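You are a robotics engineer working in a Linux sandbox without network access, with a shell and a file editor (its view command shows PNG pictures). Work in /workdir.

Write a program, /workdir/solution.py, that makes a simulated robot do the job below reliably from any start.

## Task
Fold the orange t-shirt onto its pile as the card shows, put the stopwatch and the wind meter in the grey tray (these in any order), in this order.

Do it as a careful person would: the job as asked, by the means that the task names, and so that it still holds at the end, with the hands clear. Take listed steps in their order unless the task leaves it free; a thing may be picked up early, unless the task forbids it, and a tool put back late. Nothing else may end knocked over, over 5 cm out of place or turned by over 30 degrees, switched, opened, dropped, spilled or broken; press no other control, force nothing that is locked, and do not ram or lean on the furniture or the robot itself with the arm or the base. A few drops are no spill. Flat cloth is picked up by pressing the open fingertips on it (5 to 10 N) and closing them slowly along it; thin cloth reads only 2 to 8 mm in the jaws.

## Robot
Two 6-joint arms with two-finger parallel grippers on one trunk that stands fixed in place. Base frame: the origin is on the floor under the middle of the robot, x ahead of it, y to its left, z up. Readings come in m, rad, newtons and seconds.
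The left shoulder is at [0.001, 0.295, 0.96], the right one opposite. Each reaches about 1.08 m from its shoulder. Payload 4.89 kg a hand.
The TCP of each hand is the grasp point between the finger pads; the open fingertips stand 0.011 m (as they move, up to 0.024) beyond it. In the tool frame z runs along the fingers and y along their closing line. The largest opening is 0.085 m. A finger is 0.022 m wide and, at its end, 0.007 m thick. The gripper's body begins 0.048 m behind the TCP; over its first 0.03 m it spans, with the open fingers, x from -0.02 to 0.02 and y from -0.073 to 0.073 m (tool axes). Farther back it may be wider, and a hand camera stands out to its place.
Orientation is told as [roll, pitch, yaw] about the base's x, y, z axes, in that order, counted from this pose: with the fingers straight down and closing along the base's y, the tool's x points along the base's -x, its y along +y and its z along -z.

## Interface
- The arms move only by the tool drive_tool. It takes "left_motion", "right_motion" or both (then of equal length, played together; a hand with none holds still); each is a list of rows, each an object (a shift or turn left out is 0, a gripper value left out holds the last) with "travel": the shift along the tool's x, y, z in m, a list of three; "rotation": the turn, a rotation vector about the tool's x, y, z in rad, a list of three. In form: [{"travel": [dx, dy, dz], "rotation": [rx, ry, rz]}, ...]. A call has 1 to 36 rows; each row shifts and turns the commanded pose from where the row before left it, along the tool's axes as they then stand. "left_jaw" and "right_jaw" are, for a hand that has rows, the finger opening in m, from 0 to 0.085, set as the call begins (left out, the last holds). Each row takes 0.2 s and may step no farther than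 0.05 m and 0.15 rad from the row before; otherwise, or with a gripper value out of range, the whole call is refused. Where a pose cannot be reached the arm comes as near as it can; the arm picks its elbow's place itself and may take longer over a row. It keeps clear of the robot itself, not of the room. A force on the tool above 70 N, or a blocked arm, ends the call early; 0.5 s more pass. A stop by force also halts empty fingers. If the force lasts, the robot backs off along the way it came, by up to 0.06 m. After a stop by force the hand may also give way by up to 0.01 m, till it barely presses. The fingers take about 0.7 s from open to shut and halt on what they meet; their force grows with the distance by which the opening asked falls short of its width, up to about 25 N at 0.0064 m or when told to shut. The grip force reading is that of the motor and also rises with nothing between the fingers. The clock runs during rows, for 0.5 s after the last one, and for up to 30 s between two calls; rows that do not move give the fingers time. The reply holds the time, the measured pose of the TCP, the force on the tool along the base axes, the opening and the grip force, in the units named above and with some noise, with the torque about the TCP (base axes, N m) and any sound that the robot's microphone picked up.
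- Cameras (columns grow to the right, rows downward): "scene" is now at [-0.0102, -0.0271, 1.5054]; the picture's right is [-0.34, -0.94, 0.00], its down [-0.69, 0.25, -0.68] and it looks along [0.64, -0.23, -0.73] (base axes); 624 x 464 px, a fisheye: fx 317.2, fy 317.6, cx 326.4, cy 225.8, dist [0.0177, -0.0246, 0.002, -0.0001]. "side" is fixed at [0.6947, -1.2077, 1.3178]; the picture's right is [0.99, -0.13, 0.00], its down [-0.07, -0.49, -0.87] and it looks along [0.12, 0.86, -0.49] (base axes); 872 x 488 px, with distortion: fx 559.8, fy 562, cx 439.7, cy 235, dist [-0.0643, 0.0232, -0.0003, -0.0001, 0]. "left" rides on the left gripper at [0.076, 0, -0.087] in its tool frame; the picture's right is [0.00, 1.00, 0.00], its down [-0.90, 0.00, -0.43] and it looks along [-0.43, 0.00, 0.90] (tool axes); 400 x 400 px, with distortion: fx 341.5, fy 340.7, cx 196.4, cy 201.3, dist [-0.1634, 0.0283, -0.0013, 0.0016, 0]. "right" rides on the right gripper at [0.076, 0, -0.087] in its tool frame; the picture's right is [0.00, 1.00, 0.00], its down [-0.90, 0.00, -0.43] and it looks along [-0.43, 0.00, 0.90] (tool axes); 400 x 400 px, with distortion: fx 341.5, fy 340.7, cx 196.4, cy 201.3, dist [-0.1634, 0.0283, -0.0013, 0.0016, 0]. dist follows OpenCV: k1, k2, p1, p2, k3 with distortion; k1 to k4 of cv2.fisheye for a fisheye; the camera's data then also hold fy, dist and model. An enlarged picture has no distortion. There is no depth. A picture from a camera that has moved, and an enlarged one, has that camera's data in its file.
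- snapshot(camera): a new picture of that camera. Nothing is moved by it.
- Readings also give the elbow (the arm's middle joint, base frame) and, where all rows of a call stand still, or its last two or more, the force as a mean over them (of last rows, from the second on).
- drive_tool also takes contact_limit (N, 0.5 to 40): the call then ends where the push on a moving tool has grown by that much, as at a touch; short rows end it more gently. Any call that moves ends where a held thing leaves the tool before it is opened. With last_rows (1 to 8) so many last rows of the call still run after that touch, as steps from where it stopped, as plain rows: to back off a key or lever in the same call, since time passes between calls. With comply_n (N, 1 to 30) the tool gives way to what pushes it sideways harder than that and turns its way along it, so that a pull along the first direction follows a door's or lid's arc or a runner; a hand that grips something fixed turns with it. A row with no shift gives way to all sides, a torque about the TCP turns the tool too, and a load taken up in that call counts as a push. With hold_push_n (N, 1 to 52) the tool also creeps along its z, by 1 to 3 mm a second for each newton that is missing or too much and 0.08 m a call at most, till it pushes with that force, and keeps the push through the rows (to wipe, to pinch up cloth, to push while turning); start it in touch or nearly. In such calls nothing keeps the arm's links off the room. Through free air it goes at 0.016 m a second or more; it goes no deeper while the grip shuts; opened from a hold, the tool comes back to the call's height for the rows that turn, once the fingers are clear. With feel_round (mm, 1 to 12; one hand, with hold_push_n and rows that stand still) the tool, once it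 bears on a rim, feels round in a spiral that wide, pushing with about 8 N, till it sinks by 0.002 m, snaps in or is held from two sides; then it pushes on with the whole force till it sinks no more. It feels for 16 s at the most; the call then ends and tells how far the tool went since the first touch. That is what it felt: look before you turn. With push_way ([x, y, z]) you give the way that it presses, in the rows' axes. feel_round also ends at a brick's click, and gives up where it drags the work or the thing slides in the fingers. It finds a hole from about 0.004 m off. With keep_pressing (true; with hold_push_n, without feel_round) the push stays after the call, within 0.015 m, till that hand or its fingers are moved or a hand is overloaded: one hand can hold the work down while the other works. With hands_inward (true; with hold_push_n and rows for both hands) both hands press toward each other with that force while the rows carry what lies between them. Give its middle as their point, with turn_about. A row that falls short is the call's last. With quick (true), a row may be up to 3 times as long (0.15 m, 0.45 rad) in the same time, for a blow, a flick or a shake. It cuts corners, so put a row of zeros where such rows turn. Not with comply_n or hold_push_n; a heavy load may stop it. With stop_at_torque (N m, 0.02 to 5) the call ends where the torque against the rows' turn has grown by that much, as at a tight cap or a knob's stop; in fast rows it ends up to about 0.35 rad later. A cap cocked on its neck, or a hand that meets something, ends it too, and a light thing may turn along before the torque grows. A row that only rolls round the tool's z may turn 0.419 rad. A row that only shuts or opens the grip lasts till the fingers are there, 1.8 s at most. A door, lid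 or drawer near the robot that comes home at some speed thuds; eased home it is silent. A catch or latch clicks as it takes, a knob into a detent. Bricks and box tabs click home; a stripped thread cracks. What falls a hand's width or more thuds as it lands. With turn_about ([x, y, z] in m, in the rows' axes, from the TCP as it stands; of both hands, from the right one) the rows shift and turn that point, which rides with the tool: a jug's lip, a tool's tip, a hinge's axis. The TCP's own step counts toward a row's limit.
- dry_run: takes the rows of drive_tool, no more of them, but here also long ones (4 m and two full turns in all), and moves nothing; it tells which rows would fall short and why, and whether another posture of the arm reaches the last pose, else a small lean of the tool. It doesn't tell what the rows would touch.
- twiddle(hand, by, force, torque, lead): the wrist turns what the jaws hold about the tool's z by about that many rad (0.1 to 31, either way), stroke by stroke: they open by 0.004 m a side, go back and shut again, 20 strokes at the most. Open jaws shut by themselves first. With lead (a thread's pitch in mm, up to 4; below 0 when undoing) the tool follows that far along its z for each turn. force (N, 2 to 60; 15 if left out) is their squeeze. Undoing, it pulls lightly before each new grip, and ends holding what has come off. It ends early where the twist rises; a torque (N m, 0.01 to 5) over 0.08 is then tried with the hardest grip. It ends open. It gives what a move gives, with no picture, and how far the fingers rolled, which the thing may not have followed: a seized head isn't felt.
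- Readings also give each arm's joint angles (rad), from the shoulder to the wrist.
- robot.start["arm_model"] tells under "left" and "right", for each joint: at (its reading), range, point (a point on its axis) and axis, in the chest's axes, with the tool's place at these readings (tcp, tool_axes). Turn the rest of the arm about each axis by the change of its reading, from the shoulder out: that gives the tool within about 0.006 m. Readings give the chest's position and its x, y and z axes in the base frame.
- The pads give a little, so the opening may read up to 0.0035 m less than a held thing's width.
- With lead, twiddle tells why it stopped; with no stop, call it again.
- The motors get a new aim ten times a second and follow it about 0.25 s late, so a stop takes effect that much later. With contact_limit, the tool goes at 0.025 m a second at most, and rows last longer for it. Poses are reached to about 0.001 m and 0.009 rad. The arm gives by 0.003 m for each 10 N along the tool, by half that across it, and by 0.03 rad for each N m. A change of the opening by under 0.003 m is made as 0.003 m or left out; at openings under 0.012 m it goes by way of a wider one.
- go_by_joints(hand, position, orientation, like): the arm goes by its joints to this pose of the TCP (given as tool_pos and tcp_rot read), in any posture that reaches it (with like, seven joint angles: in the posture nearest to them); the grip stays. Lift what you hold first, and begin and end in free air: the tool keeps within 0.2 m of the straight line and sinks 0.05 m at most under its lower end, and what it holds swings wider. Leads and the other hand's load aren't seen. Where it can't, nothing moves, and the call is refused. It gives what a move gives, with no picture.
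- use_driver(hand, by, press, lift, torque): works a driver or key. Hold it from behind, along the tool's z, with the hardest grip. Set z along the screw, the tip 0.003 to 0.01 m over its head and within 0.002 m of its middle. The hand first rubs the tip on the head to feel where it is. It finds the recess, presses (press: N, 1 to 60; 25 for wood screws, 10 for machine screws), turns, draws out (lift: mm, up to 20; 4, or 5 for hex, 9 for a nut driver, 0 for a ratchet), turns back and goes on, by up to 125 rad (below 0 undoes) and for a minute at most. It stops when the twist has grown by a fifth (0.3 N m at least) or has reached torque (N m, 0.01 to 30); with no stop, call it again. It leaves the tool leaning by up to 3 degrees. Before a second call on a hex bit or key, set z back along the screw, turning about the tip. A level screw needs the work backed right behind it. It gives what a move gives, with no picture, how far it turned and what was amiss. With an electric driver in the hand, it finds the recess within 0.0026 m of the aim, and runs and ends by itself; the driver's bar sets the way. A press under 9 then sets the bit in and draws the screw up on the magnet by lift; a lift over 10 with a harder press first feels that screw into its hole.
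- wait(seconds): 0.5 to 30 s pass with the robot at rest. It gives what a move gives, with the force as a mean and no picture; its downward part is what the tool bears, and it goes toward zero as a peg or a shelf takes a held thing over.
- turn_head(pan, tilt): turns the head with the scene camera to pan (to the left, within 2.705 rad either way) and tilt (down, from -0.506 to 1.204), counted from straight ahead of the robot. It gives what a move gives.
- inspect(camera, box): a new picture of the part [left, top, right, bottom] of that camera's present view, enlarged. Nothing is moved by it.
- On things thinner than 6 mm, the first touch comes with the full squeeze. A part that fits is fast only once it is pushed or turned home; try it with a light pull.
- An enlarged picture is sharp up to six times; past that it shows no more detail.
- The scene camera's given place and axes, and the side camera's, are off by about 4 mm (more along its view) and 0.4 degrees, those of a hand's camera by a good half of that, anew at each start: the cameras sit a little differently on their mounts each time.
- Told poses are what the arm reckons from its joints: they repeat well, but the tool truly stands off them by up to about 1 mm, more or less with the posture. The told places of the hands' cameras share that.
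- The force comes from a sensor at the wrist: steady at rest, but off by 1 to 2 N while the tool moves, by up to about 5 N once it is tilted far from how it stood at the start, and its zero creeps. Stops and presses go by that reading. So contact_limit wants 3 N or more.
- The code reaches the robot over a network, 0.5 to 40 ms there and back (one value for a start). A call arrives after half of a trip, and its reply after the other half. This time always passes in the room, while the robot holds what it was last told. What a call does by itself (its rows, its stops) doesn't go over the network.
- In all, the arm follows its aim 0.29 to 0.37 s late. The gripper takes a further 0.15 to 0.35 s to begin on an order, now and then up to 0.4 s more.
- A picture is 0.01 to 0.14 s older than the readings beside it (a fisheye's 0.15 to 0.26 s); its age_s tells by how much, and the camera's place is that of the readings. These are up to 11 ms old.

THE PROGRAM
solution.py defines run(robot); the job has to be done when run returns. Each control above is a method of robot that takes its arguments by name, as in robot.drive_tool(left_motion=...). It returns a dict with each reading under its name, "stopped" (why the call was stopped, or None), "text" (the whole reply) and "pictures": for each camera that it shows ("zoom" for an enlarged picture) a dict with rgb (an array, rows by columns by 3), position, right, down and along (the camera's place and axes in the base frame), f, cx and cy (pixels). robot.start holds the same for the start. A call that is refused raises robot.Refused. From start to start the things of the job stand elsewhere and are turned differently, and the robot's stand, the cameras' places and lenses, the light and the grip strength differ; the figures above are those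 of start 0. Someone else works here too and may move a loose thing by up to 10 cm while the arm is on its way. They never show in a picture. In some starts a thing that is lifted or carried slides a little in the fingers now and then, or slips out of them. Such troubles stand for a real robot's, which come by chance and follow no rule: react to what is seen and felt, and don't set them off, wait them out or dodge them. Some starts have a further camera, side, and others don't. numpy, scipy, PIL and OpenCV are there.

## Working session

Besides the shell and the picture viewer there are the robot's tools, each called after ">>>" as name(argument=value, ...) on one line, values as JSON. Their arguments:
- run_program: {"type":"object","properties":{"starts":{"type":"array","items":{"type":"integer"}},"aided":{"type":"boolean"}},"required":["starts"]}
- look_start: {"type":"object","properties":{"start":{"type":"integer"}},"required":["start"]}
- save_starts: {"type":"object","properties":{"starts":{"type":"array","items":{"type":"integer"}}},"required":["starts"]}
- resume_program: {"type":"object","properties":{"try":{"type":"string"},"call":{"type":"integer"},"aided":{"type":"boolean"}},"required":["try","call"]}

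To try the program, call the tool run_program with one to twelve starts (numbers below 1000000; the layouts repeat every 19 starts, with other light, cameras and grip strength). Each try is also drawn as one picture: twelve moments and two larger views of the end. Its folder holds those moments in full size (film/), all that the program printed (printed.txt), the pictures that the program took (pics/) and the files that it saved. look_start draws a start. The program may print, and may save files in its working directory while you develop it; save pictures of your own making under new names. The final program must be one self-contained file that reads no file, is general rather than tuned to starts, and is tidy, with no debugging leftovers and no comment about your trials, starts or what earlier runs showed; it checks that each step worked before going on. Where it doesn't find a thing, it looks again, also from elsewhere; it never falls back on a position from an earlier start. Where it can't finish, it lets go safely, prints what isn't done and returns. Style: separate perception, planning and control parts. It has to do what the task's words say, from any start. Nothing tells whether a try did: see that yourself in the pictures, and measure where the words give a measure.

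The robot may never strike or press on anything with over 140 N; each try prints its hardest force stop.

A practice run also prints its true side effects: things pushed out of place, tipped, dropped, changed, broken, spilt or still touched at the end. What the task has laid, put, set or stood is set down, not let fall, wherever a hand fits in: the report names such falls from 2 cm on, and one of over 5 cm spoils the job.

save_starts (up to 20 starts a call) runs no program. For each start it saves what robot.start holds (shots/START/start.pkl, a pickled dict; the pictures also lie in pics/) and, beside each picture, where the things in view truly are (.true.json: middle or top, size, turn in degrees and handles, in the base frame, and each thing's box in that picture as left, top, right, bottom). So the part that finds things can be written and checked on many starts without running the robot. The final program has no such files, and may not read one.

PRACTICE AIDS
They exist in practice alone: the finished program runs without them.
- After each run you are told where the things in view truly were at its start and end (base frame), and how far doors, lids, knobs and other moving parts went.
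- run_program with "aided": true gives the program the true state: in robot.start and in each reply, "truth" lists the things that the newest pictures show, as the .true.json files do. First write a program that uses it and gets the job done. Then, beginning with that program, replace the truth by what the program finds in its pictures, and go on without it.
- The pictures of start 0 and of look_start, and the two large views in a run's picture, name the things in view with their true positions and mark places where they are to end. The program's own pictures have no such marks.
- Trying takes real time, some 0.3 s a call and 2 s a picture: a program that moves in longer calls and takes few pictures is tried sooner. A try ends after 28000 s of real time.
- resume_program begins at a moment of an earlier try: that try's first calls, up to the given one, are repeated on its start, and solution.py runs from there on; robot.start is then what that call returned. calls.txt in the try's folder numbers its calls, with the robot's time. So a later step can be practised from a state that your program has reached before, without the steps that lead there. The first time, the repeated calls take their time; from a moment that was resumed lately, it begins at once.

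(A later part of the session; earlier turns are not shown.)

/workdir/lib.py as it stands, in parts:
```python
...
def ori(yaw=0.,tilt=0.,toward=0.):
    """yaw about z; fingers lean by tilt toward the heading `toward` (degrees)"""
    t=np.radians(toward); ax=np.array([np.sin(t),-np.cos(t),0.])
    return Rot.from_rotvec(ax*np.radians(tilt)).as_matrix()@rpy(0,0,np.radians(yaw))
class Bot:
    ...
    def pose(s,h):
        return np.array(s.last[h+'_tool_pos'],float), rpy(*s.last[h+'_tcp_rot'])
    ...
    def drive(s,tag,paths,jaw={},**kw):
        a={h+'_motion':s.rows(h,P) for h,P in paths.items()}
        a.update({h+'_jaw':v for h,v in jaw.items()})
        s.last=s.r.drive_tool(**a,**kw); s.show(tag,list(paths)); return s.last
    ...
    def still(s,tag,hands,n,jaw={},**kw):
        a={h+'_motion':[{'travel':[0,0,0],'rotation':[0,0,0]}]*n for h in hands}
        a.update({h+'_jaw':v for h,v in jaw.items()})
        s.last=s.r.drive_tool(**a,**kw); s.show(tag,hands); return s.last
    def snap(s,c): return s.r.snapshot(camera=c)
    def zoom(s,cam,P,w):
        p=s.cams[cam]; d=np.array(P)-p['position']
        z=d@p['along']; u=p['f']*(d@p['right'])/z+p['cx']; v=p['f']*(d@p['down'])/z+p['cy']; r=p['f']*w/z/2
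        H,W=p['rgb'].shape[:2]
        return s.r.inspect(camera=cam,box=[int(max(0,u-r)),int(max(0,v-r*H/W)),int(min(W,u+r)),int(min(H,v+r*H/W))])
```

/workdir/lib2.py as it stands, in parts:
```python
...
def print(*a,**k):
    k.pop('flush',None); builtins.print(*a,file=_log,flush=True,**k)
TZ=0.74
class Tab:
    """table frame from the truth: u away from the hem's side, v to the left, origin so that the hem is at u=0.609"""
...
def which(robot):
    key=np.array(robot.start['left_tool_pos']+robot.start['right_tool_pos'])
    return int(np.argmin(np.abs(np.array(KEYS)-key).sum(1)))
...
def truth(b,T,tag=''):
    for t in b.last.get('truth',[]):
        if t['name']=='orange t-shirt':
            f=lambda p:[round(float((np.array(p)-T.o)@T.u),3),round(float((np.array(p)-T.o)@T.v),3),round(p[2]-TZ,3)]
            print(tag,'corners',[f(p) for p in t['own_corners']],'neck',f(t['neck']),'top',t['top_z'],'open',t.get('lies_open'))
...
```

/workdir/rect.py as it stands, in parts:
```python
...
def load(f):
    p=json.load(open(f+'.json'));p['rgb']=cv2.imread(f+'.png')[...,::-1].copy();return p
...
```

```bash
cd /workdir; d=$(ls -d runs/* | tail -1); cut -c1-2500 $d/log.txt
```

```text
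{'stopped': None, 'text': 'right hand would fall short: row 10, 11, 12, 13 (row 10: the arm would meet the other arm; short by 0.021 m and 0.0 rad; no clear posture reaches the last pose from here; it does with the tool turned by [0.454, 0.07, 0.262] rad about the base axes)', 'right hand would fall short': 'row 10, 11, 12, 13 (row 10: the arm would meet the other arm; short by 0.021 m and 0.0 rad; no clear posture reaches the last pose from here; it does with the tool turned by [0.454, 0.07, 0.262] rad about the base axes)', 'pictures': {}}
1 (-0.1, 0.25, 0) [np.float64(0.037), np.float64(0.038)] 0.119
2 (-0.1, 0.3, 0) [np.float64(0.02), np.float64(0.021)] 0.119
3 (-0.1, 0.34, 0) [np.float64(0.004), np.float64(0.005)] 0.096
4 (-0.1, 0.25, 0) [np.float64(0.037), np.float64(0.038)] 0.119
5 (np.float64(-0.1), 0.2, 35) [np.float64(0.042), np.float64(0.133)] 0.053
6 (np.float64(-0.07), 0.2, 35) [np.float64(0.035), np.float64(0.148)] 0.047
7 (np.float64(-0.04000000000000001), 0.2, 35) [np.float64(0.026), np.float64(0.163)] 0.043
8 (np.float64(-0.010000000000000009), 0.2, 35) [np.float64(0.017), np.float64(0.177)] 0.032
9 (np.float64(0.01999999999999999), 0.2, 35) [np.float64(0.007), np.float64(0.19)] 0.02
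10 (np.float64(0.04999999999999999), 0.2, 35) [np.float64(-0.005), np.float64(0.201)] 0.008
11 (np.float64(0.07999999999999999), 0.2, 35) [np.float64(-0.017), np.float64(0.212)] -0.01
12 (np.float64(0.10999999999999999), 0.2, 35) [np.float64(-0.03), np.float64(0.221)] -0.03
13 (np.float64(0.13999999999999999), 0.2, 35) [np.float64(-0.043), np.float64(0.229)] -0.049
```

```bash
cd /workdir; cat > kin.py <<'EOF'
from scipy.optimize import least_squares
UP=np.array([0.,0.,1.])
def dot(a,b): return (a*b).sum(-1)
class Arm:
    """Closed-form model of one six-joint arm (elbow up, wrist not flipped)."""
    RADII=np.array([.06,.062,.045,.045,.045,.045,.028,.022,.014])
    def __init__(s,model,chest):
        P=np.array(model['point']);A=np.array(model['axis'])
        s.base=P[0]+chest; s.side=-np.sign(A[0][2])
        n=A[1]; flat=lambda d:np.linalg.norm(d-n*(d@n))
        s.a2=flat(P[3]-P[1]); s.a3=flat(P[4]-P[3]); s.off=(P[5]-P[0])@n; s.up_off=(P[1]-P[0])@n
        s.d5=abs((P[6]-P[5])@A[5]); s.d6=abs((np.array(model['tcp'])-P[5])@A[6])
        s.range=np.array(model['range'])
    def solve(s,p,R):
        x_,y_,z=R[...,0],R[...,1],R[...,2]; w=p-s.d6*z; d=w-s.base; r=np.hypot(d[...,0],d[...,1])
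        head=np.arctan2(d[...,1],d[...,0])-np.arcsin(np.clip(s.off/r,-1,1))
        f=np.stack([np.cos(head),np.sin(head),0*head],-1); n=np.cross(UP,f)
        a=np.cross(z,n); a/=np.linalg.norm(a,axis=-1,keepdims=True)
        w2=w-s.d5*a; w1=w2-s.off*n
        e=w1-s.base; x,h=dot(e,f),e[...,2]; L=np.hypot(x,h)
        q4=np.arccos(np.clip((L*L-s.a2**2-s.a3**2)/(2*s.a2*s.a3),-1,1))
        q2=np.arctan2(x,h)-np.arctan2(s.a3*np.sin(q4),s.a2+s.a3*np.cos(q4))
        q=np.stack([-s.side*head,q2,0*q2,q4,q2+q4+np.arctan2(a[...,2],dot(a,f)),np.pi/2+s.side*np.arcsin(dot(z,n)),
                    s.side*np.arctan2(-dot(y_,a),-dot(x_,a))],-1)
        el=s.base+s.a2*(np.sin(q2)[...,None]*f+np.cos(q2)[...,None]*UP)
        caps=[(s.base+s.up_off*n,el+s.up_off*n),(el+s.up_off*n*1.1,el),(el,w1),(w1-np.sign(s.off)*.02*n,w2),
              (w2-.02*a,w),(w-.02*z,p-.125*z),(p-.075*z-.035*y_,p-.075*z+.035*y_),(p-.11*z,p-.095*z+.078*x_),(p-.07*z,p)]
        return dict(margin=s.a2+s.a3-L,q=q,caps=np.stack([np.stack(c,-2) for c in caps],-3))
def gap(A,B):
    a,b=A['caps'],B['caps']
    t=np.linspace(0,1,7)[:,None]
    P=(a[...,:1,:]+(a[...,1:,:]-a[...,:1,:])*t)[...,:,None,:,:]
    c=b[...,None,:,:1,:]; e=b[...,None,:,1:,:]-c
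    k=np.clip(dot(P-c,e)/dot(e,e),0,1)[...,None]
    return (np.linalg.norm(P-c-k*e,axis=-1).min(-1)-Arm.RADII[:,None]-Arm.RADII).min((-1,-2))
def lowest(A):
    return (A['caps'][...,:-1,:,2].min(-1)-Arm.RADII[:-1]).min(-1)
def grip_frame(line,lean,pitch,flip=1):
    """Fingers close across the horizontal `line`; pitch tips them along it, lean to its left."""
    line=np.asarray(line,float); lean=np.asarray(lean,float)[...,None]; pitch=np.asarray(pitch,float)[...,None]
    n=np.cross(UP,line); down=-UP*np.cos(lean)+n*np.sin(lean); y=(n*np.cos(lean)+UP*np.sin(lean))*flip
    z=down*np.cos(pitch)+line*np.sin(pitch)
    return np.stack([np.cross(y,z),y,z],-1)
def plan_tilts(arms,tracks,floor=0.75,nfev=40):
    """tracks: hand -> dict(p Kx3, line Kx3, lean K (wanted), stiff K (weight), flip)"""
    hs=list(tracks); K=len(tracks[hs[0]]['p'])
    def state(x):
        x=x.reshape(x.shape[:-1]+(len(hs),2,K))
        R={h:grip_frame(tracks[h]['line'],x[...,i,0,:],x[...,i,1,:],tracks[h]['flip']) for i,h in enumerate(hs)}
        return x,R,{h:arms[h].solve(tracks[h]['p'],R[h]) for h in hs}
    def slack(S):
        out=[]
        for h in hs:
            s=S[h]; out+=[s['margin']-0.012,lowest(s)-floor,0.1*(2.95-np.abs(s['q'][...,6])),0.1*(1.25-np.abs(s['q'][...,5]-np.pi/2))]
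        if len(hs)==2: out.append(gap(*S.values())-0.035)
        return np.concatenate(out,-1)
    def res(x):
        x,R,S=state(x); out=[300*np.minimum(slack(S),0)]
        for i,h in enumerate(hs):
            t=tracks[h]; lean,pitch=x[...,i,0,:],x[...,i,1,:]
            out+=[t['stiff']*(lean-t['lean']),0.25*(pitch-t.get('pitch',0)),t.get('hold',1.0)*(pitch-pitch[...,:1]),np.diff(lean-t['lean']),2*np.diff(pitch)]
        return np.concatenate(out,-1)
    def jac(x):
        r=res(np.vstack([x,x+1e-4*np.eye(len(x))])); return (r[1:]-r[0]).T/1e-4
    x0=np.concatenate([np.concatenate([tracks[h]['lean'],np.zeros(K)]) for h in hs])
    sol=least_squares(res,x0,jac,max_nfev=nfev,ftol=1e-3)
    x,R,S=state(sol.x)
    return dict(R=R,tilts=x,slack=slack(S).reshape(-1,K),cost=sol.cost,S=S)
EOF
cat > search.py <<'EOF'
exec(open('lib.py').read());exec(open('kin.py').read())
import pickle,json,sys
np.set_printoptions(precision=3,suppress=True,linewidth=200)
def setup(s):
    st=pickle.load(open(f'shots/{s}/start.pkl','rb'))
    t=[t for t in json.load(open(f'shots/{s}/pics/000_scene.true.json'))['things'] if t['name']=='orange t-shirt'][0]
    c=np.array(t['own_corners'])[:,:2]; hem=(c[0]+c[1])/2; u=np.array(t['neck'][:2])-hem; u/=np.linalg.norm(u)
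    u=np.array([*u,0]);v=np.cross(UP,u);o=np.array([*hem,0.74])-0.609*u
    return {h:Arm(st['arm_model'][h],np.array(st['chest position'])) for h in('left','right')},o,u,v
def evaluate(s,phi,cu,cv,side,hemhand,verbose=False):
    arms,o,u,v=setup(s); other='left' if hemhand=='right' else 'right'
    e=u*np.cos(np.radians(phi))+v*np.sin(np.radians(phi)); m=side*np.cross(UP,e); c=o+cu*u+cv*v
    W=lambda a,b,h:c+a*e+b*m+h*UP
    def flip(h):
        d=c-arms[h].base; return 1 if d@e>-0.3 else -1
    tr={}
    for h,a in((hemhand,0.022),(other,0.44)):
        p=[o+(0.609+a)*u+side*0.1*v+0.025*UP,W(a,0.29,0.40),W(a,0.1,0.27),W(a,-0.1,0.035)]
        tr[h]=dict(p=np.array(p),line=np.array([u,e,e,e]),lean=side*np.array([0,0,0.3,0.7]),stiff=np.array([20,.2,.3,1]),flip=1)
    r1=plan_tilts(arms,tr)
    tr={}
    for h,a,b in((hemhand,0.022,0.165),(other,0.37,0.25)):
        p=[W(a,b,0.025),W(a,0.1,0.025+(b-0.1)*0.8),W(a,0.2-b,0.04)]
        tr[h]=dict(p=np.array(p),line=np.array([e,e,e]),lean=side*np.array([0,0,0.7]),stiff=np.array([20,.3,1]),flip=1)
    r2=plan_tilts(arms,tr)
    pts=np.array([W(0,.183,0),W(0,-.1,0),W(.5,0,0),W(.48,-.1,0),W(.387,.275,0),W(.28,.22,0),W(.48,.1,0)])-o
    if verbose:
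        for r in(r1,r2): print(np.degrees(r['tilts']).round().reshape(4,-1).tolist(),r['slack'].min(1))
    return r1['cost'],r2['cost'],r1['slack'].min(),r2['slack'].min(),(pts@u).min(),(pts@u).max(),(pts@v).min(),(pts@v).max()
if __name__=='__main__':
    for s in (6,0):
      for phi,cu,cv in [(-90,0.705,0.2),(-90,0.705,0.15),(-75,0.70,0.18),(-75,0.70,0.12),(-60,0.69,0.14),(-60,0.69,0.08),(-45,0.675,0.1)]:
        print(s,phi,cu,cv,np.array(evaluate(s,phi,cu,cv,1,'left')))
    for s in (13,8):
      for phi,cu,cv in [(0,0.61,0),(0,0.61,-0.05),(10,0.625,-0.05),(10,0.625,-0.1),(20,0.64,-0.1),(20,0.64,-0.15),(30,0.655,-0.15)]:
        print(s,phi,cu,cv,np.array(evaluate(s,phi,cu,cv,-1,'right')))
    evaluate(6,-75,0.70,0.18,1,'left',True);evaluate(0,-75,0.70,0.18,1,'left',True);evaluate(13,10,0.625,-0.05,-1,'right',True)
EOF
time python3 search.py
```

```text
Traceback (most recent call last):
  File "/workdir/search.py", line 33, in <module>
    print(s,phi,cu,cv,np.array(evaluate(s,phi,cu,cv,1,'left')))
                               ~~~~~~~~^^^^^^^^^^^^^^^^^^^^^^
  File "/workdir/search.py", line 20, in evaluate
    r1=plan_tilts(arms,tr)
  File "<string>", line 66, in plan_tilts
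  File "<string>", line 64, in jac
  File "<string>", line 58, in res
  File "<string>", line 50, in state
  File "<string>", line 28, in solve
ValueError: all input arrays must have the same shape

real	0m1.003s
user	0m0.759s
sys	0m0.155s
```

```bash
cd /workdir; sed -i 's|        x_,y_,z=R\[...,0\]|        p=np.broadcast_to(p,R.shape[:-1]); x_,y_,z=R[...,0]|' kin.py; time python3 search.py
```

```text
6 -90 0.705 0.2 [55.723  0.046 -0.034 -0.     0.605  0.98  -0.3    0.2  ]
6 -90 0.705 0.15 [169.869   4.744  -0.061  -0.006   0.605   0.98   -0.35    0.15 ]
6 -75 0.7 0.18 [ 3.608  7.864 -0.001 -0.005  0.603  1.066 -0.31   0.227]
6 -75 0.7 0.12 [41.562  6.557 -0.028 -0.005  0.603  1.066 -0.37   0.167]
6 -60 0.69 0.14 [72.153 37.666 -0.039 -0.014  0.603  1.122 -0.326  0.231]
6 -60 0.69 0.08 [80.305 32.239 -0.041 -0.013  0.603  1.122 -0.386  0.172]
6 -45 0.675 0.1 [236.849  59.544  -0.072  -0.022   0.604   1.143  -0.31    0.229]
0 -90 0.705 0.2 [ 1.115  0.004 -0.    -0.     0.605  0.98  -0.3    0.2  ]
0 -90 0.705 0.15 [ 4.767  0.016 -0.008 -0.     0.605  0.98  -0.35   0.15 ]
0 -75 0.7 0.18 [12.079 12.613 -0.006 -0.006  0.603  1.066 -0.31   0.227]
0 -75 0.7 0.12 [12.29   9.061 -0.006 -0.005  0.603  1.066 -0.37   0.167]
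0 -60 0.69 0.14 [92.626 55.327 -0.042 -0.016  0.603  1.122 -0.326  0.232]
0 -60 0.69 0.08 [69.836 42.446 -0.038 -0.014  0.603  1.122 -0.386  0.172]
0 -45 0.675 0.1 [312.012 102.444  -0.083  -0.03    0.604   1.143  -0.31    0.229]
13 0 0.61 0 [ 0.509  0.002 -0.    -0.     0.61   1.11  -0.275  0.1  ]
13 0 0.61 -0.05 [ 0.824  0.018 -0.    -0.     0.61   1.11  -0.325  0.05 ]
13 10 0.625 -0.05 [ 0.656  0.014 -0.    -0.     0.608  1.117 -0.254  0.132]
13 10 0.625 -0.1 [ 3.999  2.018 -0.007 -0.003  0.608  1.117 -0.304  0.082]
13 20 0.64 -0.1 [ 0.952  0.14  -0.    -0.001  0.606  1.125 -0.272  0.158]
13 20 0.64 -0.15 [11.83  16.057 -0.014 -0.009  0.606  1.125 -0.322  0.108]
13 30 0.655 -0.15 [60.329  4.782 -0.036 -0.004  0.605  1.128 -0.308  0.177]
8 0 0.61 0 [ 0.379  0.002 -0.    -0.     0.61   1.11  -0.275  0.1  ]
8 0 0.61 -0.05 [ 0.508  0.003 -0.    -0.     0.61   1.11  -0.325  0.05 ]
8 10 0.625 -0.05 [ 0.631  0.003 -0.    -0.     0.608  1.117 -0.254  0.132]
8 10 0.625 -0.1 [ 0.572  0.014 -0.    -0.     0.608  1.117 -0.304  0.082]
8 20 0.64 -0.1 [ 0.566  0.013 -0.    -0.     0.606  1.125 -0.272  0.158]
8 20 0.64 -0.15 [ 0.964  0.18  -0.    -0.001  0.606  1.125 -0.322  0.108]
8 30 0.655 -0.15 [34.332  0.051 -0.026 -0.     0.605  1.128 -0.308  0.177]
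[[-0.0, 68.0, 58.0, 59.0], [-7.0, 36.0, 22.0, 15.0], [0.0, 55.0, 50.0, 53.0], [37.0, 31.0, 32.0, 32.0]] [-0.001  0.004  0.16   0.056 -0.    -0.     0.162  0.107 -0.   ]
[[0.0, -2.0, 39.0], [20.0, 16.0, 14.0], [11.0, 3.0, 41.0], [29.0, 25.0, 23.0]] [-0.     0.036  0.206  0.091 -0.005  0.031  0.172  0.082  0.126]
[[-9.0, 27.0, 31.0, 42.0], [50.0, 53.0, 50.0, 47.0], [7.0, 57.0, 50.0, 53.0], [41.0, 30.0, 31.0, 31.0]] [-0.    -0.006  0.184  0.057 -0.    -0.     0.155  0.1   -0.005]
[[0.0, 0.0, 40.0], [3.0, 3.0, 3.0], [14.0, 10.0, 45.0], [19.0, 25.0, 29.0]] [-0.     0.037  0.199  0.078 -0.006  0.023  0.164  0.087  0.126]
[[-0.0, -17.0, -30.0, -50.0], [28.0, 31.0, 25.0, 22.0], [-0.0, -47.0, -44.0, -49.0], [31.0, 33.0, 30.0, 29.0]] [-0.     0.015  0.238  0.041 -0.     0.014  0.19   0.069 -0.   ]
[[-0.0, -0.0, -40.0], [4.0, 4.0, 4.0], [-0.0, -0.0, -40.0], [22.0, 21.0, 21.0]] [ 0.     0.037  0.257  0.056 -0.     0.033  0.212  0.081  0.073]
real	0m4.692s
user	0m4.589s
sys	0m0.288s
```

```bash
cd /workdir; cat >> kin.py <<'EOF'
def forward(model,chest,q):
    p=np.array(model['tcp']);R=np.array(model['tool_axes']).T
    for i in range(6,-1,-1):
        Q=Rot.from_rotvec(np.array(model['axis'][i])*(q[i]-model['at'][i])).as_matrix();c=np.array(model['point'][i]);p=c+Q@(p-c);R=Q@R
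    return p+chest,R
EOF
cat > lib3.py <<'EOF'
HANDS=('left','right')
def other(h): return 'left' if h=='right' else 'right'
def unit(a): a=np.asarray(a,float); return a/np.linalg.norm(a)
def densify(poses,start,step=0.045,turn=0.13):
    """poses: hand -> list of (p,R)"""
    cur=dict(start); out={h:[] for h in poses}
    for i in range(len(next(iter(poses.values())))):
        tg={h:poses[h][i] for h in poses}
        rv={h:Rot.from_matrix(cur[h][1].T@tg[h][1]).as_rotvec() for h in poses}
        n=max(1,max(int(np.ceil(max(np.linalg.norm(tg[h][0]-cur[h][0])/step,np.linalg.norm(rv[h])/turn)-1e-6)) for h in poses))
        for h in poses:
            for k in range(1,n+1): out[h].append((cur[h][0]+(tg[h][0]-cur[h][0])*k/n,cur[h][1]@Rot.from_rotvec(rv[h]*k/n).as_matrix()))
        cur.update(tg)
    return out
class Cell(Bot):
    def __init__(s,robot,model=None):
        Bot.__init__(s,robot); s.cams=robot.start['pictures']; s.chest=np.array(robot.start['chest position'])
        s.model=model or robot.start['arm_model']; s.arms={h:Arm(s.model[h],s.chest) for h in HANDS}
    def go(s,tag,poses,step=0.045,turn=0.13,jaw={},hold=0,**kw):
        P=densify(poses,{h:s.pose(h) for h in poses},step,turn)
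        for h in P: P[h]+=[P[h][-1]]*hold
        for i in range(0,len(next(iter(P.values()))),36):
            s.drive(tag,{h:P[h][i:i+36] for h in P},jaw if i==0 else {},**kw)
            if s.last['stopped']: break
    def jpath(s,h,goal,n):
        q0=s.arms[h].solve(*s.pose(h))['q']; q1=s.arms[h].solve(*goal)['q']
        return [forward(s.model[h],s.chest,q0+(q1-q0)*t) for t in np.linspace(0,1,n+1)[1:-1]]+[goal]
    def travel(s,goals,jaw={},then=None):
        n=10; P={h:s.jpath(h,g,n) for h,g in goals.items()}
        full={h:P.get(h,[s.pose(h)]*n) for h in HANDS}
        st=lambda h,L:s.arms[h].solve(np.array([p for p,R in L]),np.array([R for p,R in L]))
        opts=[full]+[{a:full[a]+[full[a][-1]]*n,other(a):[s.pose(other(a))]*n+full[other(a)]} for a in HANDS]
        sc=[min(0.035,gap(*[st(h,o[h]) for h in HANDS]).min())-0.002*i for i,o in enumerate(opts)]
        o=opts[int(np.argmax(sc))]; print('travel',np.round(sc,3),[round(float(min(p[2] for p,R in o[h])),3) for h in goals])
        o={h:o[h]+(then[h] if then else []) for h in goals}
        s.go('travel',o,jaw=jaw,step=0.049,turn=0.145)
    def back(s,pose,d=0.03,up=0.06): return (pose[0]-d*pose[1][:,2]+up*UP,pose[1])
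    def plan(s,tracks,**kw):
        t=time.process_time(); r=plan_tilts(s.arms,tracks,**kw)
        print('plan cost %.2f slack'%r['cost'],r['slack'].min(1).round(3),'cpu %.1f'%(time.process_time()-t)); 
        for a in np.degrees(r['tilts']).round().astype(int).reshape(-1,r['tilts'].shape[-1]): print('   ',a.tolist())
        return {h:list(zip(tracks[h]['p'],r['R'][h])) for h in tracks}
    def pinch(s,goals,opening,slow=True,push=7,extra={}):
        hs=list(goals)
        s.travel({**{h:s.back(goals[h]) for h in hs},**{h:extra[h] for h in extra}},jaw={h:opening for h in hs},then={**{h:[(goals[h][0]+0.012*UP,goals[h][1])] for h in hs},**{h:[extra[h]] for h in extra}})
        if slow:
            s.go('down',{h:[(goals[h][0]+0.002*UP,goals[h][1])] for h in hs})
            s.still('pinch',hs,2,jaw={h:0.0 for h in hs},hold_push_n=push)
        else:
            s.go('down',{h:[(goals[h][0]-0.001*UP,goals[h][1])] for h in hs})
            s.still('pinch',hs,2,jaw={h:0.0 for h in hs})
def tip_drop(R,opening):
    """how far the lowest fingertip corner lies under the TCP"""
    ext=0.0245-0.0135*(opening/0.085)**2.2
    return -R[2,2]*ext+abs(R[2,0])*0.011+abs(R[2,1])*(opening/2+0.007)
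def things(b,cam='scene'):
    return {t['name']:t for t in b.snap(cam)['truth']}
def shift_thing(b,h,t,to,yaw_to=None):
    c=np.array(t['centre']); yaw=t['yaw']+90
    d=c-b.arms[h].base; head=np.degrees(np.arctan2(d[1],d[0]))
    if t['name']=='stopwatch': yaw=head
    yaw=head+(yaw-head+90)%180-90
    g=(np.array([c[0],c[1],0.764]),ori(yaw)); y2=yaw if yaw_to is None else yaw+(yaw_to-yaw+90)%180-90
    b.travel({h:(g[0]+0.08*UP,g[1])},jaw={h:0.08},then={h:[g]})
    b.still('grip',[h],3,jaw={h:0.0})
    p=np.array([to[0],to[1],0.765])
    b.go('carry',{h:[(g[0]+0.04*UP,g[1]),(p+0.04*UP,ori(y2)),(p,ori(y2))]})
    b.still('open',[h],2,jaw={h:0.08}); b.go('up',{h:[(p+0.1*UP,ori(y2))]})
EOF
cat > exp/e4.py <<'EOF'
def layout(T,diag):
    phi,cu,cv,side,hem=(10,0.628,-0.05,-1,'right') if diag else (-84,0.712,0.2,1,'left')
    e=T.u*np.cos(np.radians(phi))+T.v*np.sin(np.radians(phi))
    return T.P(cu,cv,0),e,side,hem
def op1(b,T,c,e,side,hem,look,slow=True,op=0.03,ex=1.3):
    m=side*np.cross(UP,e); col=other(hem); A={hem:0.022,col:0.445}
    g={h:T.P(0.609+A[h],side*0.098,0.026) for h in A}; span=A[col]-A[hem]
    mid0=(g[hem]+g[col])/2; mid1=c+e*(A[hem]+A[col])/2+0.29*m+0.40*UP
    ang=np.arctan2(np.cross(T.u,e)[2],T.u@e)
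    keys=[(mid0,0,0,20)]
    for f,hh in((0,0.08),(0.03,0.17),(0.2,0.27),(0.45,0.36),(0.7,0.40),(1,0.40)):
        p=mid0+(mid1-mid0)*f; p[2]=TZ+hh; keys.append((p,ang*f,0,0.2))
    for a in np.linspace(0,np.pi/2,9)[1:]:
        s_,c_=np.sin(a)**(2/ex),max(np.cos(a),0)**(2/ex)
        keys.append((c+e*(A[hem]+A[col])/2+(0.29-0.385*s_)*m+(0.03+0.37*c_)*UP,ang,0.8*s_,0.3+s_))
    lines=np.array([Rot.from_rotvec(k[1]*UP).apply(T.u) for k in keys]); mids=np.array([k[0] for k in keys])
    tr={h:dict(p=mids+lines*(span/2-0.001)*(1 if h==col else -1),line=lines,lean=side*np.array([k[2] for k in keys]),stiff=np.array([k[3] for k in keys]),flip=1) for h in A}
    for h in A: tr[h]['stiff']=tr[h]['stiff'].copy()
    seq=side==1
    if seq: tr[hem]['stiff'][0]=0.5
    P=b.plan(tr)
    def low(p,R): q=p.copy(); q[2]=TZ+0.003+tip_drop(R,op); return q,R
    if seq:
        R=grip_frame(T.u,0,np.arcsin(P[hem][0][1][:,2]@T.u))
        b.pinch({hem:low(P[hem][0][0],R)},op,slow)
        p0=b.pose(hem)[0]; R1=P[hem][0][1]; tip=p0+0.024*R[:,2]
        b.go('lean',{hem:[(tip-0.024*R1[:,2]+0.008*UP,R1)]})
        b.pinch({col:low(*P[col][0])},op,slow)
    else: b.pinch({h:low(*P[h][0]) for h in A},op,slow)
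    look()
    b.go('lift',{h:P[h][1:7] for h in A},step=0.04); look()
    b.go('lay',{h:P[h][7:11] for h in A},step=0.035); look()
    b.go('lay',{h:P[h][11:] for h in A},step=0.03); look()
    b.still('open',list(A),1,jaw={h:0.02 for h in A})
    b.go('off',{h:[(P[h][-1][0]-0.035*m+0.01*UP,P[h][-1][1]),(P[h][-1][0]-0.06*m+0.13*UP,P[h][-1][1])] for h in A}); look()
def op2(b,T,e0,side,hem,look,slow=True,op=0.03,fold=0.1):
    t=things(b)['orange t-shirt']; C=np.array(t['own_corners']); C[:,2]=TZ; neck=np.array(t['neck']); neck[2]=TZ
    hc,tip=(C[1],C[2]) if side==1 else (C[0],C[3])
    d=tip-hc; a=np.arctan2(0.092,0.387)*-side; e=unit(Rot.from_rotvec(a*UP).apply(d)); m=side*np.cross(UP,e); c=hc-0.1825*m
    print('op2 neck',(neck-c)@e,(neck-c)@m,'tip',(tip-c)@e,(tip-c)@m,'turn',np.degrees(np.arcsin(np.cross(e0,e)[2])))
    col=other(hem); tr={}; ts=np.linspace(0,1,8)
    for h,a_,b_,hend in((hem,0.025,0.162,0.012),(col,0.36,0.235,0.018)):
        r=b_-0.015-fold; lean=0.8*ts**1.5
        tipm=fold+r*np.cos(np.pi*ts)+0.015*(1-ts)+0.004*ts; tiph=0.003+0.85*r*np.sin(np.pi*ts)+hend*ts
        p=np.array([c+a_*e+(x-0.024*np.sin(l))*m+(z+0.024*np.cos(l))*UP for x,z,l in zip(tipm,tiph,lean)])
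        tr[h]=dict(p=p,line=np.tile(e,(8,1)),lean=side*lean,stiff=np.array([20]+[1]*7),flip=1)
    P=b.plan(tr)
    def low(p,R): q=p.copy(); q[2]=TZ+0.003+tip_drop(R,op); return q,R
    b.pinch({h:low(*P[h][0]) for h in P},op,slow); look()
    b.go('fold',{h:P[h][1:5] for h in P},step=0.03); look()
    b.go('fold',{h:P[h][5:] for h in P},step=0.03); look()
    b.still('open',list(P),1,jaw={h:0.02 for h in P})
    b.go('off',{h:[(P[h][-1][0]-0.04*m+0.02*UP,P[h][-1][1]),(P[h][-1][0]-0.1*m+0.15*UP,P[h][-1][1])] for h in P}); look()
def run(robot):
    b=Cell(robot); T=Tab(robot); k=which(robot); diag=abs(T.a)>20
    c,e,side,hem=layout(T,diag); th={t['name']:t for t in robot.start['truth']}
    look=lambda:b.zoom('side',T.P(0.85,0,0.08),0.95)
    if not diag:
        ns=sorted(('stopwatch','wind meter'),key=lambda n:np.array(th[n]['centre'])@T.u)
        for n,u in zip(ns,(0.68,0.86)):
            if (np.array(th[n]['centre'])-T.o)@T.v>-0.34: shift_thing(b,'right',th[n],T.P(u,-0.47,0),0)
    slow=k in(8,2)
    op1(b,T,c,e,side,hem,look,slow)
    b.last=dict(b.last,truth=b.snap('scene')['truth']); truth(b,T)
    op2(b,T,e,side,hem,look,slow)
    b.last=dict(b.last,truth=b.snap('scene')['truth']); truth(b,T)
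EOF
cat > mock.py <<'EOF'
"""kinematic stand-in for the robot, to catch program errors before a slow run"""
import pickle,json,sys,numpy as np,glob
from scipy.spatial.transform import Rotation as Rot
R0=np.diag([-1.,1.,-1.])
class Mock:
    class Refused(Exception): pass
    def __init__(s,k):
        s.start=pickle.load(open(f'/workdir/shots/{k}/start.pkl','rb')); s.st=dict(s.start)
        s.start['truth']=[t for f in glob.glob(f'/workdir/shots/{k}/pics/*.true.json') for t in json.load(open(f))['things']]
    def drive_tool(s,**a):
        n=0
        for h in('left','right'):
            rows=a.get(h+'_motion')
            if not rows: continue
            n=len(rows); assert n<=36
            p=np.array(s.st[h+'_tool_pos']);R=Rot.from_euler('xyz',s.st[h+'_tcp_rot']).as_matrix()@R0
            for r in rows:
                t=np.array(r.get('travel',[0,0,0.]));w=np.array(r.get('rotation',[0,0,0.])); k=3 if a.get('quick') else 1
                assert np.linalg.norm(t)<=0.05*k and np.linalg.norm(w)<=0.15*k,(t,w)
                p=p+R@t;R=R@Rot.from_rotvec(w).as_matrix()
            s.st[h+'_tool_pos']=p.round(4).tolist();s.st[h+'_tcp_rot']=Rot.from_matrix(R@R0).as_euler('xyz').round(3).tolist()
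            if h+'_jaw' in a: s.st[h+'_opening']=max(a[h+'_jaw'],0.004)
        s.st['time_s']+=0.5+0.2*n
        return dict(s.st)
    def snapshot(s,camera): return dict(s.st,truth=s.start['truth'])
    def inspect(s,camera,box): return dict(s.st,truth=s.start['truth'])
if __name__=='__main__':
    import os; os.makedirs('/tmp/m',exist_ok=True); os.chdir('/tmp/m')
    g={}; exec(compile(open('/workdir/solution.py').read(),'solution.py','exec'),g)
    for k in sys.argv[1:]: g['run'](Mock(int(k)))
EOF
cat lib.py kin.py lib2.py lib3.py exp/e4.py > solution.py; python3 mock.py 2 6 8; grep -A4 -E "^plan" /tmp/m/log.txt | cut -c1-150; grep "^travel \[" /tmp/m/log.txt | tr '\n' ' '
```

```text
plan cost 0.80 slack [-0.     0.018  0.16   0.077 -0.     0.009  0.15   0.07  -0.   ] cpu 0.7
    [-5, -1, 9, 19, 30, 43, 57, 44, 27, 26, 30, 36, 41, 45, 46]
    [14, 13, 14, 15, 15, 17, 19, 17, 15, 14, 14, 14, 14, 14, 14]
    [0, 10, 18, 27, 38, 42, 43, 31, 26, 26, 30, 36, 41, 45, 46]
    [38, 37, 37, 36, 37, 36, 35, 35, 35, 36, 36, 36, 36, 36, 36]
--
plan cost 90.95 slack [-0.033  0.004  0.208  0.093  0.044  0.026  0.269  0.043  0.027] cpu 0.2
    [0, -3, -5, -17, -34, -45, -45, -45]
    [44, 44, 49, 52, 48, 44, 42, 42]
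    [0, 3, 5, 7, 18, 27, 36, 46]
    [14, 12, 8, 2, 6, 9, 11, 12]
--
plan cost 31.49 slack [-0.026  0.019  0.15   0.068 -0.     0.014  0.161  0.087  0.043] cpu 1.4
    [-34, -39, -25, 4, 28, 49, 74, 70, 48, 29, 31, 36, 41, 45, 46]
    [8, 2, 2, 6, 15, 17, 35, 31, 13, 7, 6, 5, 5, 5, 5]
    [0, 7, 19, 32, 42, 43, 40, 30, 13, 19, 27, 35, 41, 44, 46]
    [27, 26, 26, 29, 29, 28, 27, 26, 25, 25, 25, 25, 25, 25, 25]
--
plan cost 2840.96 slack [-0.123  0.001  0.203  0.108  0.     0.024  0.243  0.047  0.038] cpu 0.2
    [-27, -43, -44, -46, -47, -47, -47, -47]
    [46, 44, 44, 44, 43, 42, 41, 41]
    [0, 4, 8, 13, 19, 25, 31, 48]
    [10, 9, 8, 9, 10, 13, 14, 3]
--
plan cost 0.63 slack [-0.     0.037  0.235  0.061 -0.     0.023  0.203  0.063 -0.   ] cpu 2.1
    [0, -8, -15, -20, -26, -31, -33, -30, -26, -26, -29, -34, -37, -32, -32]
    [15, 13, 13, 14, 17, 21, 25, 23, 19, 16, 13, 12, 11, 11, 9]
    [0, 1, 1, -3, -15, -29, -42, -33, -23, -23, -28, -34, -39, -41, -41]
    [17, 16, 16, 16, 17, 19, 21, 20, 18, 17, 17, 17, 17, 16, 16]
--
plan cost 575.22 slack [-0.03   0.001  0.238  0.032  0.3    0.057  0.256  0.042 -0.079] cpu 0.3
    [3, 7, 12, 19, -38, -38, -59, -55]
    [15, 15, 15, 15, 12, 16, 33, 33]
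    [0, -2, -5, -4, 31, 45, -14, -19]
    [1, 2, 3, 7, 18, 17, -4, -14]
travel [0.035 0.033 0.031] [0.857] travel [0.035 0.033 0.031] [0.852] travel [ 0.023 -0.088  0.019] [0.849, 0.844] travel [0.035 0.033 0.031] [0.844] travel [0.035 0.033 0.031] [0.844] travel [0.035 0.033 0.031] [0.857] travel [0.035 0.033 0.031] [0.854] travel [ 0.031 -0.033  0.018] [0.853, 0.848] travel [0.035 0.033 0.031] [0.857, 0.857] travel [-0.024 -0.03  -0.028] [0.857, 0.855] 
```

```bash
cd /workdir; sed -i "s/else (-84,0.712,0.2,1,'left')/else ((-84,0.712,0.2,1,'left') if T.o[1]>-0.3 else (-77,0.705,0.2,1,'left'))/" exp/e4.py; cat lib.py kin.py lib2.py lib3.py exp/e4.py > solution.py; python3 mock.py 6; grep -A4 -E "^plan" /tmp/m/log.txt | cut -c1-150 | head -5
```

```text
plan cost 1.39 slack [-0.001  0.018  0.157  0.077 -0.     0.014  0.162  0.078 -0.   ] cpu 2.1
    [-25, -20, -9, 6, 24, 45, 70, 51, 36, 29, 30, 36, 41, 45, 46]
    [19, 18, 18, 20, 23, 28, 37, 28, 22, 19, 17, 15, 15, 14, 14]
    [0, 11, 23, 38, 51, 55, 52, 39, 28, 26, 30, 35, 41, 45, 46]
    [27, 27, 28, 29, 30, 29, 27, 26, 26, 26, 25, 25, 25, 25, 25]
```

>>> run_program(starts=[2,6,8,13], aided=true)

```text
start 2: the program ran to its end; ended at 63 s after 32 calls; force stops 0; side effects: club pile is still touched; picture: runs/006_start2/film.png
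truly, at the start (base frame, m): orange t-shirt middle [0.869, -0.23, 0.742], its own corners (two of the hem, then the upper outer ends) [[0.609, -0.047, 0.742], [0.609, -0.412, 0.743], [0.996, -0.504, 0.743], [0.996, 0.045, 0.743]], the middle of its top edge [1.093, -0.23, 0.742], 100% lying open; stopwatch middle [0.724, -0.572, 0.749], turned -121.0 degrees; grey tray top [0.717, 0.093, 0.744], turned -94.0 degrees; wind meter middle [0.878, -0.605, 0.749], turned 12.0 degrees; open day tray middle [0.717, 0.093, 0.752], turned -94.0 degrees; folded orange t-shirt middle [0.97, 0.178, 0.771], turned -89.0 degrees; folded orange t-shirt middle [0.978, 0.182, 0.75], turned -91.0 degrees
truly, at the end (base frame, m): orange t-shirt middle [0.894, -0.036, 0.757], its own corners (two of the hem, then the upper outer ends) [[0.735, 0.02, 0.743], [0.845, -0.008, 0.745], [0.807, 0.02, 0.741], [1.024, -0.05, 0.752]], the middle of its top edge [0.969, -0.179, 0.742], 32% lying open; stopwatch middle [0.724, -0.572, 0.749], turned -121.0 degrees; grey tray top [0.717, 0.093, 0.744], turned -94.0 degrees; wind meter middle [0.878, -0.605, 0.749], turned 12.0 degrees; folded orange t-shirt middle [0.986, 0.19, 0.75], turned -92.0 degrees; folded orange t-shirt middle [0.988, 0.196, 0.77], turned -91.0 degrees; open day tray middle [0.717, 0.093, 0.752], turned -94.0 degrees; bearing block middle [0.925, 0.385, 0.746], turned -90.0 degrees; blue tool box middle [1.281, 0.202, 0.855], turned 65.0 degrees; folding card middle [1.242, -0.16, 0.788], turned -92.0 degrees; blue tool box lid middle [1.273, 0.205, 1.01], turned to -0.0 degrees (shut 0.0, open 100.0)
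truly, parts that move: blue tool box lid turns from 0 (shut) to 100 (open) degrees: -0 at the start, -0 to -0 on the way, -0 at the end

start 6: the program ran to its end; ended at 75 s after 41 calls; force stops 0; side effects: none; picture: runs/006_start6/film.png
truly, at the start (base frame, m): orange t-shirt middle [0.869, -0.33, 0.742], its own corners (two of the hem, then the upper outer ends) [[0.609, -0.147, 0.742], [0.61, -0.512, 0.743], [0.996, -0.604, 0.743], [0.996, -0.055, 0.743]], the middle of its top edge [1.093, -0.33, 0.742], 100% lying open; stopwatch middle [0.822, -0.599, 0.749], turned -54.0 degrees; grey tray top [0.715, -0.002, 0.744], turned -88.0 degrees; wind meter middle [0.693, -0.597, 0.749], turned 92.0 degrees; open day tray middle [0.715, -0.002, 0.752], turned -88.0 degrees; folded orange t-shirt middle [0.97, 0.078, 0.771], turned -89.0 degrees; folded orange t-shirt middle [0.978, 0.082, 0.75], turned -91.0 degrees
truly, at the end (base frame, m): orange t-shirt middle [0.745, -0.382, 0.748], its own corners (two of the hem, then the upper outer ends) [[0.682, -0.132, 0.75], [0.691, -0.144, 0.762], [0.733, -0.497, 0.753], [0.851, -0.482, 0.749]], the middle of its top edge [0.797, -0.594, 0.742], 46% lying open; stopwatch middle [0.858, -0.8, 0.749], turned -37.0 degrees; grey tray top [0.715, -0.002, 0.744], turned -88.0 degrees; wind meter middle [0.68, -0.799, 0.749], turned 90.0 degrees; open day tray middle [0.715, -0.002, 0.752], turned -88.0 degrees
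truly, parts that move: blue tool box lid turns from 0 (shut) to 100 (open) degrees: -0 at the start, -0 to -0 on the way, -0 at the end

start 8: the program ran to its end; ended at 43 s after 27 calls; force stops 0; side effects: none; picture: runs/006_start8/film.png
truly, at the start (base frame, m): orange t-shirt middle [0.706, 0.523, 0.742], its own corners (two of the hem, then the upper outer ends) [[0.394, 0.468, 0.742], [0.652, 0.21, 0.743], [0.99, 0.418, 0.743], [0.602, 0.806, 0.743]], the middle of its top edge [0.865, 0.681, 0.742], 100% lying open; stopwatch middle [0.801, 0.263, 0.749], turned -46.0 degrees; grey tray top [0.351, 0.669, 0.744], turned -49.0 degrees; wind meter middle [0.847, 0.154, 0.749], turned 101.0 degrees; spare servo pack middle [0.445, -0.361, 0.74], turned 39.0 degrees; open day tray middle [0.351, 0.669, 0.752], turned -49.0 degrees; spare receiver pack middle [0.537, -0.269, 0.74], turned 50.0 degrees; folded orange t-shirt middle [0.49, 0.882, 0.771], turned -44.0 degrees
truly, at the end (base frame, m): orange t-shirt middle [0.713, 0.536, 0.749], its own corners (two of the hem, then the upper outer ends) [[0.587, 0.308, 0.757], [0.548, 0.357, 0.758], [0.826, 0.6, 0.764], [0.783, 0.611, 0.768]], the middle of its top edge [0.884, 0.66, 0.741], 42% lying open; stopwatch middle [0.801, 0.263, 0.749], turned -46.0 degrees; grey tray top [0.351, 0.669, 0.744], turned -49.0 degrees; wind meter middle [0.847, 0.154, 0.749], turned 101.0 degrees; folded orange t-shirt middle [0.49, 0.882, 0.771], turned -44.0 degrees; folded orange t-shirt middle [0.493, 0.891, 0.75], turned -46.0 degrees; folding card middle [0.972, 0.778, 0.788], turned -45.0 degrees; open day tray middle [0.351, 0.669, 0.752], turned -49.0 degrees; blue tool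 box middle [0.692, 1.119, 0.855], turned 110.0 degrees
truly, parts that move: blue tool box lid turns from 0 (shut) to 100 (open) degrees: -0 at the start, -0 to -0 on the way, -0 at the end

start 13: the program ran to its end; ended at 46 s after 27 calls; force stops 0; side effects: none; picture: runs/006_start13/film.png
truly, at the start (base frame, m): orange t-shirt middle [0.742, 0.487, 0.742], its own corners (two of the hem, then the upper outer ends) [[0.429, 0.433, 0.742], [0.687, 0.175, 0.743], [1.026, 0.383, 0.743], [0.637, 0.771, 0.743]], the middle of its top edge [0.9, 0.646, 0.742], 100% lying open; stopwatch middle [0.875, 0.29, 0.749], turned -65.0 degrees; grey tray top [0.398, 0.585, 0.744], turned -43.0 degrees; wind meter middle [0.992, 0.259, 0.749], turned 40.0 degrees; open day tray middle [0.398, 0.585, 0.752], turned -43.0 degrees; spare receiver pack middle [0.573, -0.304, 0.74], turned 50.0 degrees
truly, at the end (base frame, m): orange t-shirt middle [0.729, 0.514, 0.747], its own corners (two of the hem, then the upper outer ends) [[0.596, 0.298, 0.757], [0.565, 0.316, 0.758], [0.867, 0.57, 0.75], [0.797, 0.612, 0.77]], the middle of its top edge [0.864, 0.688, 0.742], 48% lying open; stopwatch middle [0.875, 0.29, 0.749], turned -65.0 degrees; grey tray top [0.398, 0.585, 0.744], turned -43.0 degrees; wind meter middle [0.992, 0.259, 0.749], turned 40.0 degrees; folded orange t-shirt middle [0.525, 0.846, 0.771], turned -44.0 degrees; folded orange t-shirt middle [0.528, 0.856, 0.75], turned -46.0 degrees; open day tray middle [0.398, 0.585, 0.752], turned -43.0 degrees; folding card middle [0.982, 0.774, 0.788], turned -42.0 degrees; blue tool box middle [0.728, 1.083, 0.855], turned 110.0 degrees; blue tool box lid middle [0.72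, 1.08, 1.01], turned to -0.0 degrees (shut 0.0, open 100.0); swash plate middle [0.417, 0.99, 0.749], turned -45.0 degrees
truly, parts that move: blue tool box lid turns from 0 (shut) to 100 (open) degrees: -0 at the start, -0 to -0 on the way, -0 at the end
```

```bash
cd /workdir; for d in $(ls -d runs/006*); do echo $d; grep -E "^(pinch|plan|op2| corners|off)|short|stopped" $d/log.txt | sed -E 's/ r\[[^]]*\]//g' | cut -c1-260; done
```

```text
runs/006_start13
plan cost 0.54 slack [-0.     0.014  0.238  0.05  -0.     0.017  0.187  0.061  0.01 ] cpu 0.6
pinch t=12.5 real=76  | r p[0.6437, 0.2504, 0.7686] F[2.4, 2.9, 1.7] op 0.0040 g 9 | l p[0.941, 0.5482, 0.7689] F[-0.2, 0.7, 3.9] op 0.0036 g 8 
off t=27.1 real=333  | r p[0.5108, 0.3782, 0.7986] F[2.7, 2.9, 0.5] op 0.0204 g 0 | l p[0.7483, 0.7255, 0.8189] F[0.3, 0.6, 1.3] op 0.0204 g 0 
 corners [[0.649, -0.176, 0.002], [0.621, 0.011, 0.018], [1.017, -0.021, 0.006], [1.045, -0.209, 0.003]] neck [1.095, 0.068, 0.002] top 0.768 open 0.76
op2 neck 0.4778798773184895 0.008649998981692969 tip 0.3865411479090915 0.2743909188827815 turn -1.3234155989935292
plan cost 0.00 slack [-0.     0.022  0.266  0.046  0.006  0.027  0.221  0.047  0.081] cpu 0.1
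pinch t=37.1 real=414  | r p[0.7098, 0.24, 0.7667] F[0.3, -0.2, 4.0] op 0.0028 g 39 | l p[0.9669, 0.4672, 0.7674] F[-1.3, 0.3, 5.6] op 0.0036 g 8 
off t=46.0 real=510  | r p[0.5574, 0.3493, 0.8463] F[1.6, 1.5, 1.2] op 0.0204 g 0 | l p[0.6942, 0.6672, 0.8629] F[0.5, 0.1, 1.3] op 0.0200 g 0 
 corners [[0.632, -0.031, 0.017], [0.622, 0.004, 0.018], [1.016, -0.03, 0.01], [0.996, 0.049, 0.03]] neck [1.097, 0.055, 0.002] top 0.781 open 0.48
runs/006_start2
plan cost 0.80 slack [-0.     0.018  0.16   0.077 -0.     0.009  0.15   0.07  -0.   ] cpu 0.5
pinch t=10.3 real=57  | l p[0.6338, -0.1315, 0.7678] F[0.4, 0.5, 7.0] op 0.0041 g 11 
pinch t=19.6 real=194  | r p[1.0572, -0.1315, 0.7671] F[-1.6, -0.6, 6.3] op 0.0000 g 26 
off t=33.9 real=359  | l p[0.56, -0.0691, 0.8994] F[-1.2, -0.8, 0.2] op 0.0199 g 0 | r p[0.6043, -0.4881, 0.8997] F[0.2, 0.2, 2.3] op 0.0199 g 0 
 corners [[0.68, 0.22, 0.008], [0.817, 0.187, 0.005], [0.776, 0.209, 0.001], [1.006, 0.185, 0.01]] neck [0.979, 0.051, 0.002] top 0.788 open 0.34
op2 neck -0.21143829094786548 0.17668200025388506 tip 0.045268008035372155 0.19326138692313757 turn -42.46935338284339
plan cost 21.45 slack [-0.006  0.046  0.018  0.057 -0.     0.036  0.047  0.004 -0.016] cpu 0.2
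pinch t=54.6 real=457  | l p[0.8123, -0.0116, 0.7735] F[-1.6, -0.9, 6.7] op 0.0048 g 9 | r p[0.5104, 0.1613, 0.7248] F[0.6, -0.7, 0.9] op 0.0000 g 25 
off t=62.6 real=526  | l p[0.8987, 0.0866, 0.7988] F[-2.1, -1.3, 4.0] op 0.0199 g 0 | r p[0.6744, 0.3381, 0.8337] F[-0.5, -0.9, 0.6] op 0.0199 g 0 
 corners [[0.735, 0.25, 0.003], [0.845, 0.222, 0.005], [0.807, 0.25, 0.001], [1.024, 0.18, 0.012]] neck [0.969, 0.051, 0.002] top 0.793 open 0.32
runs/006_start6
plan cost 1.39 slack [-0.001  0.018  0.157  0.077 -0.     0.014  0.162  0.078 -0.   ] cpu 1.2
pinch t=32.7 real=102  | l p[0.6326, -0.2312, 0.7688] F[1.2, 0.9, 2.6] op 0.0039 g 9 
pinch t=45.9 real=319  | r p[1.0541, -0.2324, 0.768] F[0.9, 1.2, 4.0] op 0.0037 g 8 
off t=60.1 real=444  | l p[0.5606, -0.1873, 0.8985] F[1.7, 0.8, 0.2] op 0.0200 g 0 | r p[0.6541, -0.5973, 0.8992] F[2.0, 1.8, 1.7] op 0.0205 g 0 
 corners [[0.672, 0.192, 0.007], [0.839, 0.231, 0.002], [1.026, -0.12, 0.005], [0.844, -0.158, 0.008]] neck [0.788, -0.272, 0.002] top 0.769 open 0.74
op2 neck 0.4738128547993819 0.0058240858892764065 tip 0.38646645645116073 0.2743731627739193 turn 1.60653687539348
plan cost 0.01 slack [-0.     0.02   0.209  0.073 -0.     0.026  0.177  0.086  0.164] cpu 0.2
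pinch t=66.6 real=470  | l p[0.8265, -0.1288, 0.7679] F[0.1, 0.4, 3.7] op 0.0028 g 24 | r p[0.9808, -0.4336, 0.7669] F[0.2, 0.0, 3.6] op 0.0021 g 24 
off t=74.8 real=533  | l p[0.6116, -0.1827, 0.9217] F[1.3, 0.4, -0.1] op 0.0205 g 0 | r p[0.6263, -0.526, 0.9289] F[2.1, 1.5, 1.2] op 0.0200 g 0 
 corners [[0.681, 0.198, 0.01], [0.69, 0.186, 0.022], [0.733, -0.167, 0.013], [0.851, -0.152, 0.009]] neck [0.797, -0.264, 0.002] top 0.785 open 0.46
runs/006_start8
plan cost 0.63 slack [-0.     0.037  0.235  0.061 -0.     0.023  0.203  0.063 -0.   ] cpu 1.1
pinch t=9.3 real=25  | r p[0.6101, 0.2872, 0.7682] F[-0.8, 0.8, 6.2] op 0.0032 g 23 | l p[0.9072, 0.5845, 0.7683] F[0.0, -1.1, 6.3] op 0.0021 g 24 
off t=24.8 real=169  | r p[0.4868, 0.4059, 0.7764] F[0.8, -0.1, -0.1] op 0.0199 g 0 | l p[0.7203, 0.7557, 0.7789] F[-1.4, -1.4, -1.5] op 0.0199 g 0 
 corners [[0.642, -0.174, 0.002], [0.624, -0.015, 0.017], [1.016, -0.04, 0.008], [1.011, -0.217, 0.001]] neck [1.092, 0.042, 0.002] top 0.767 open 0.72
op2 neck 0.4725689817964883 0.021020721317469692 tip 0.36222899717913426 0.26861128615111207 turn -3.2801430922194705
plan cost 0.01 slack [-0.     0.021  0.274  0.046  0.038  0.027  0.228  0.046  0.045] cpu 0.2
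pinch t=35.0 real=283  | r p[0.6688, 0.2719, 0.7676] F[-0.9, -0.3, 5.9] op 0.0021 g 24 | l p[0.9336, 0.4888, 0.7676] F[-1.1, -0.5, 6.9] op 0.0038 g 7 
off t=42.8 real=376  | r p[0.534, 0.3761, 0.8128] F[0.9, 0.4, -0.6] op 0.0199 g 0 | l p[0.6799, 0.6891, 0.8299] F[-1.8, -1.3, -0.9] op 0.0196 g 0 
 corners [[0.632, -0.067, 0.017], [0.639, -0.005, 0.018], [1.008, -0.03, 0.024], [0.985, 0.008, 0.028]] neck [1.091, -0.028, 0.001] top 0.78 open 0.42
```

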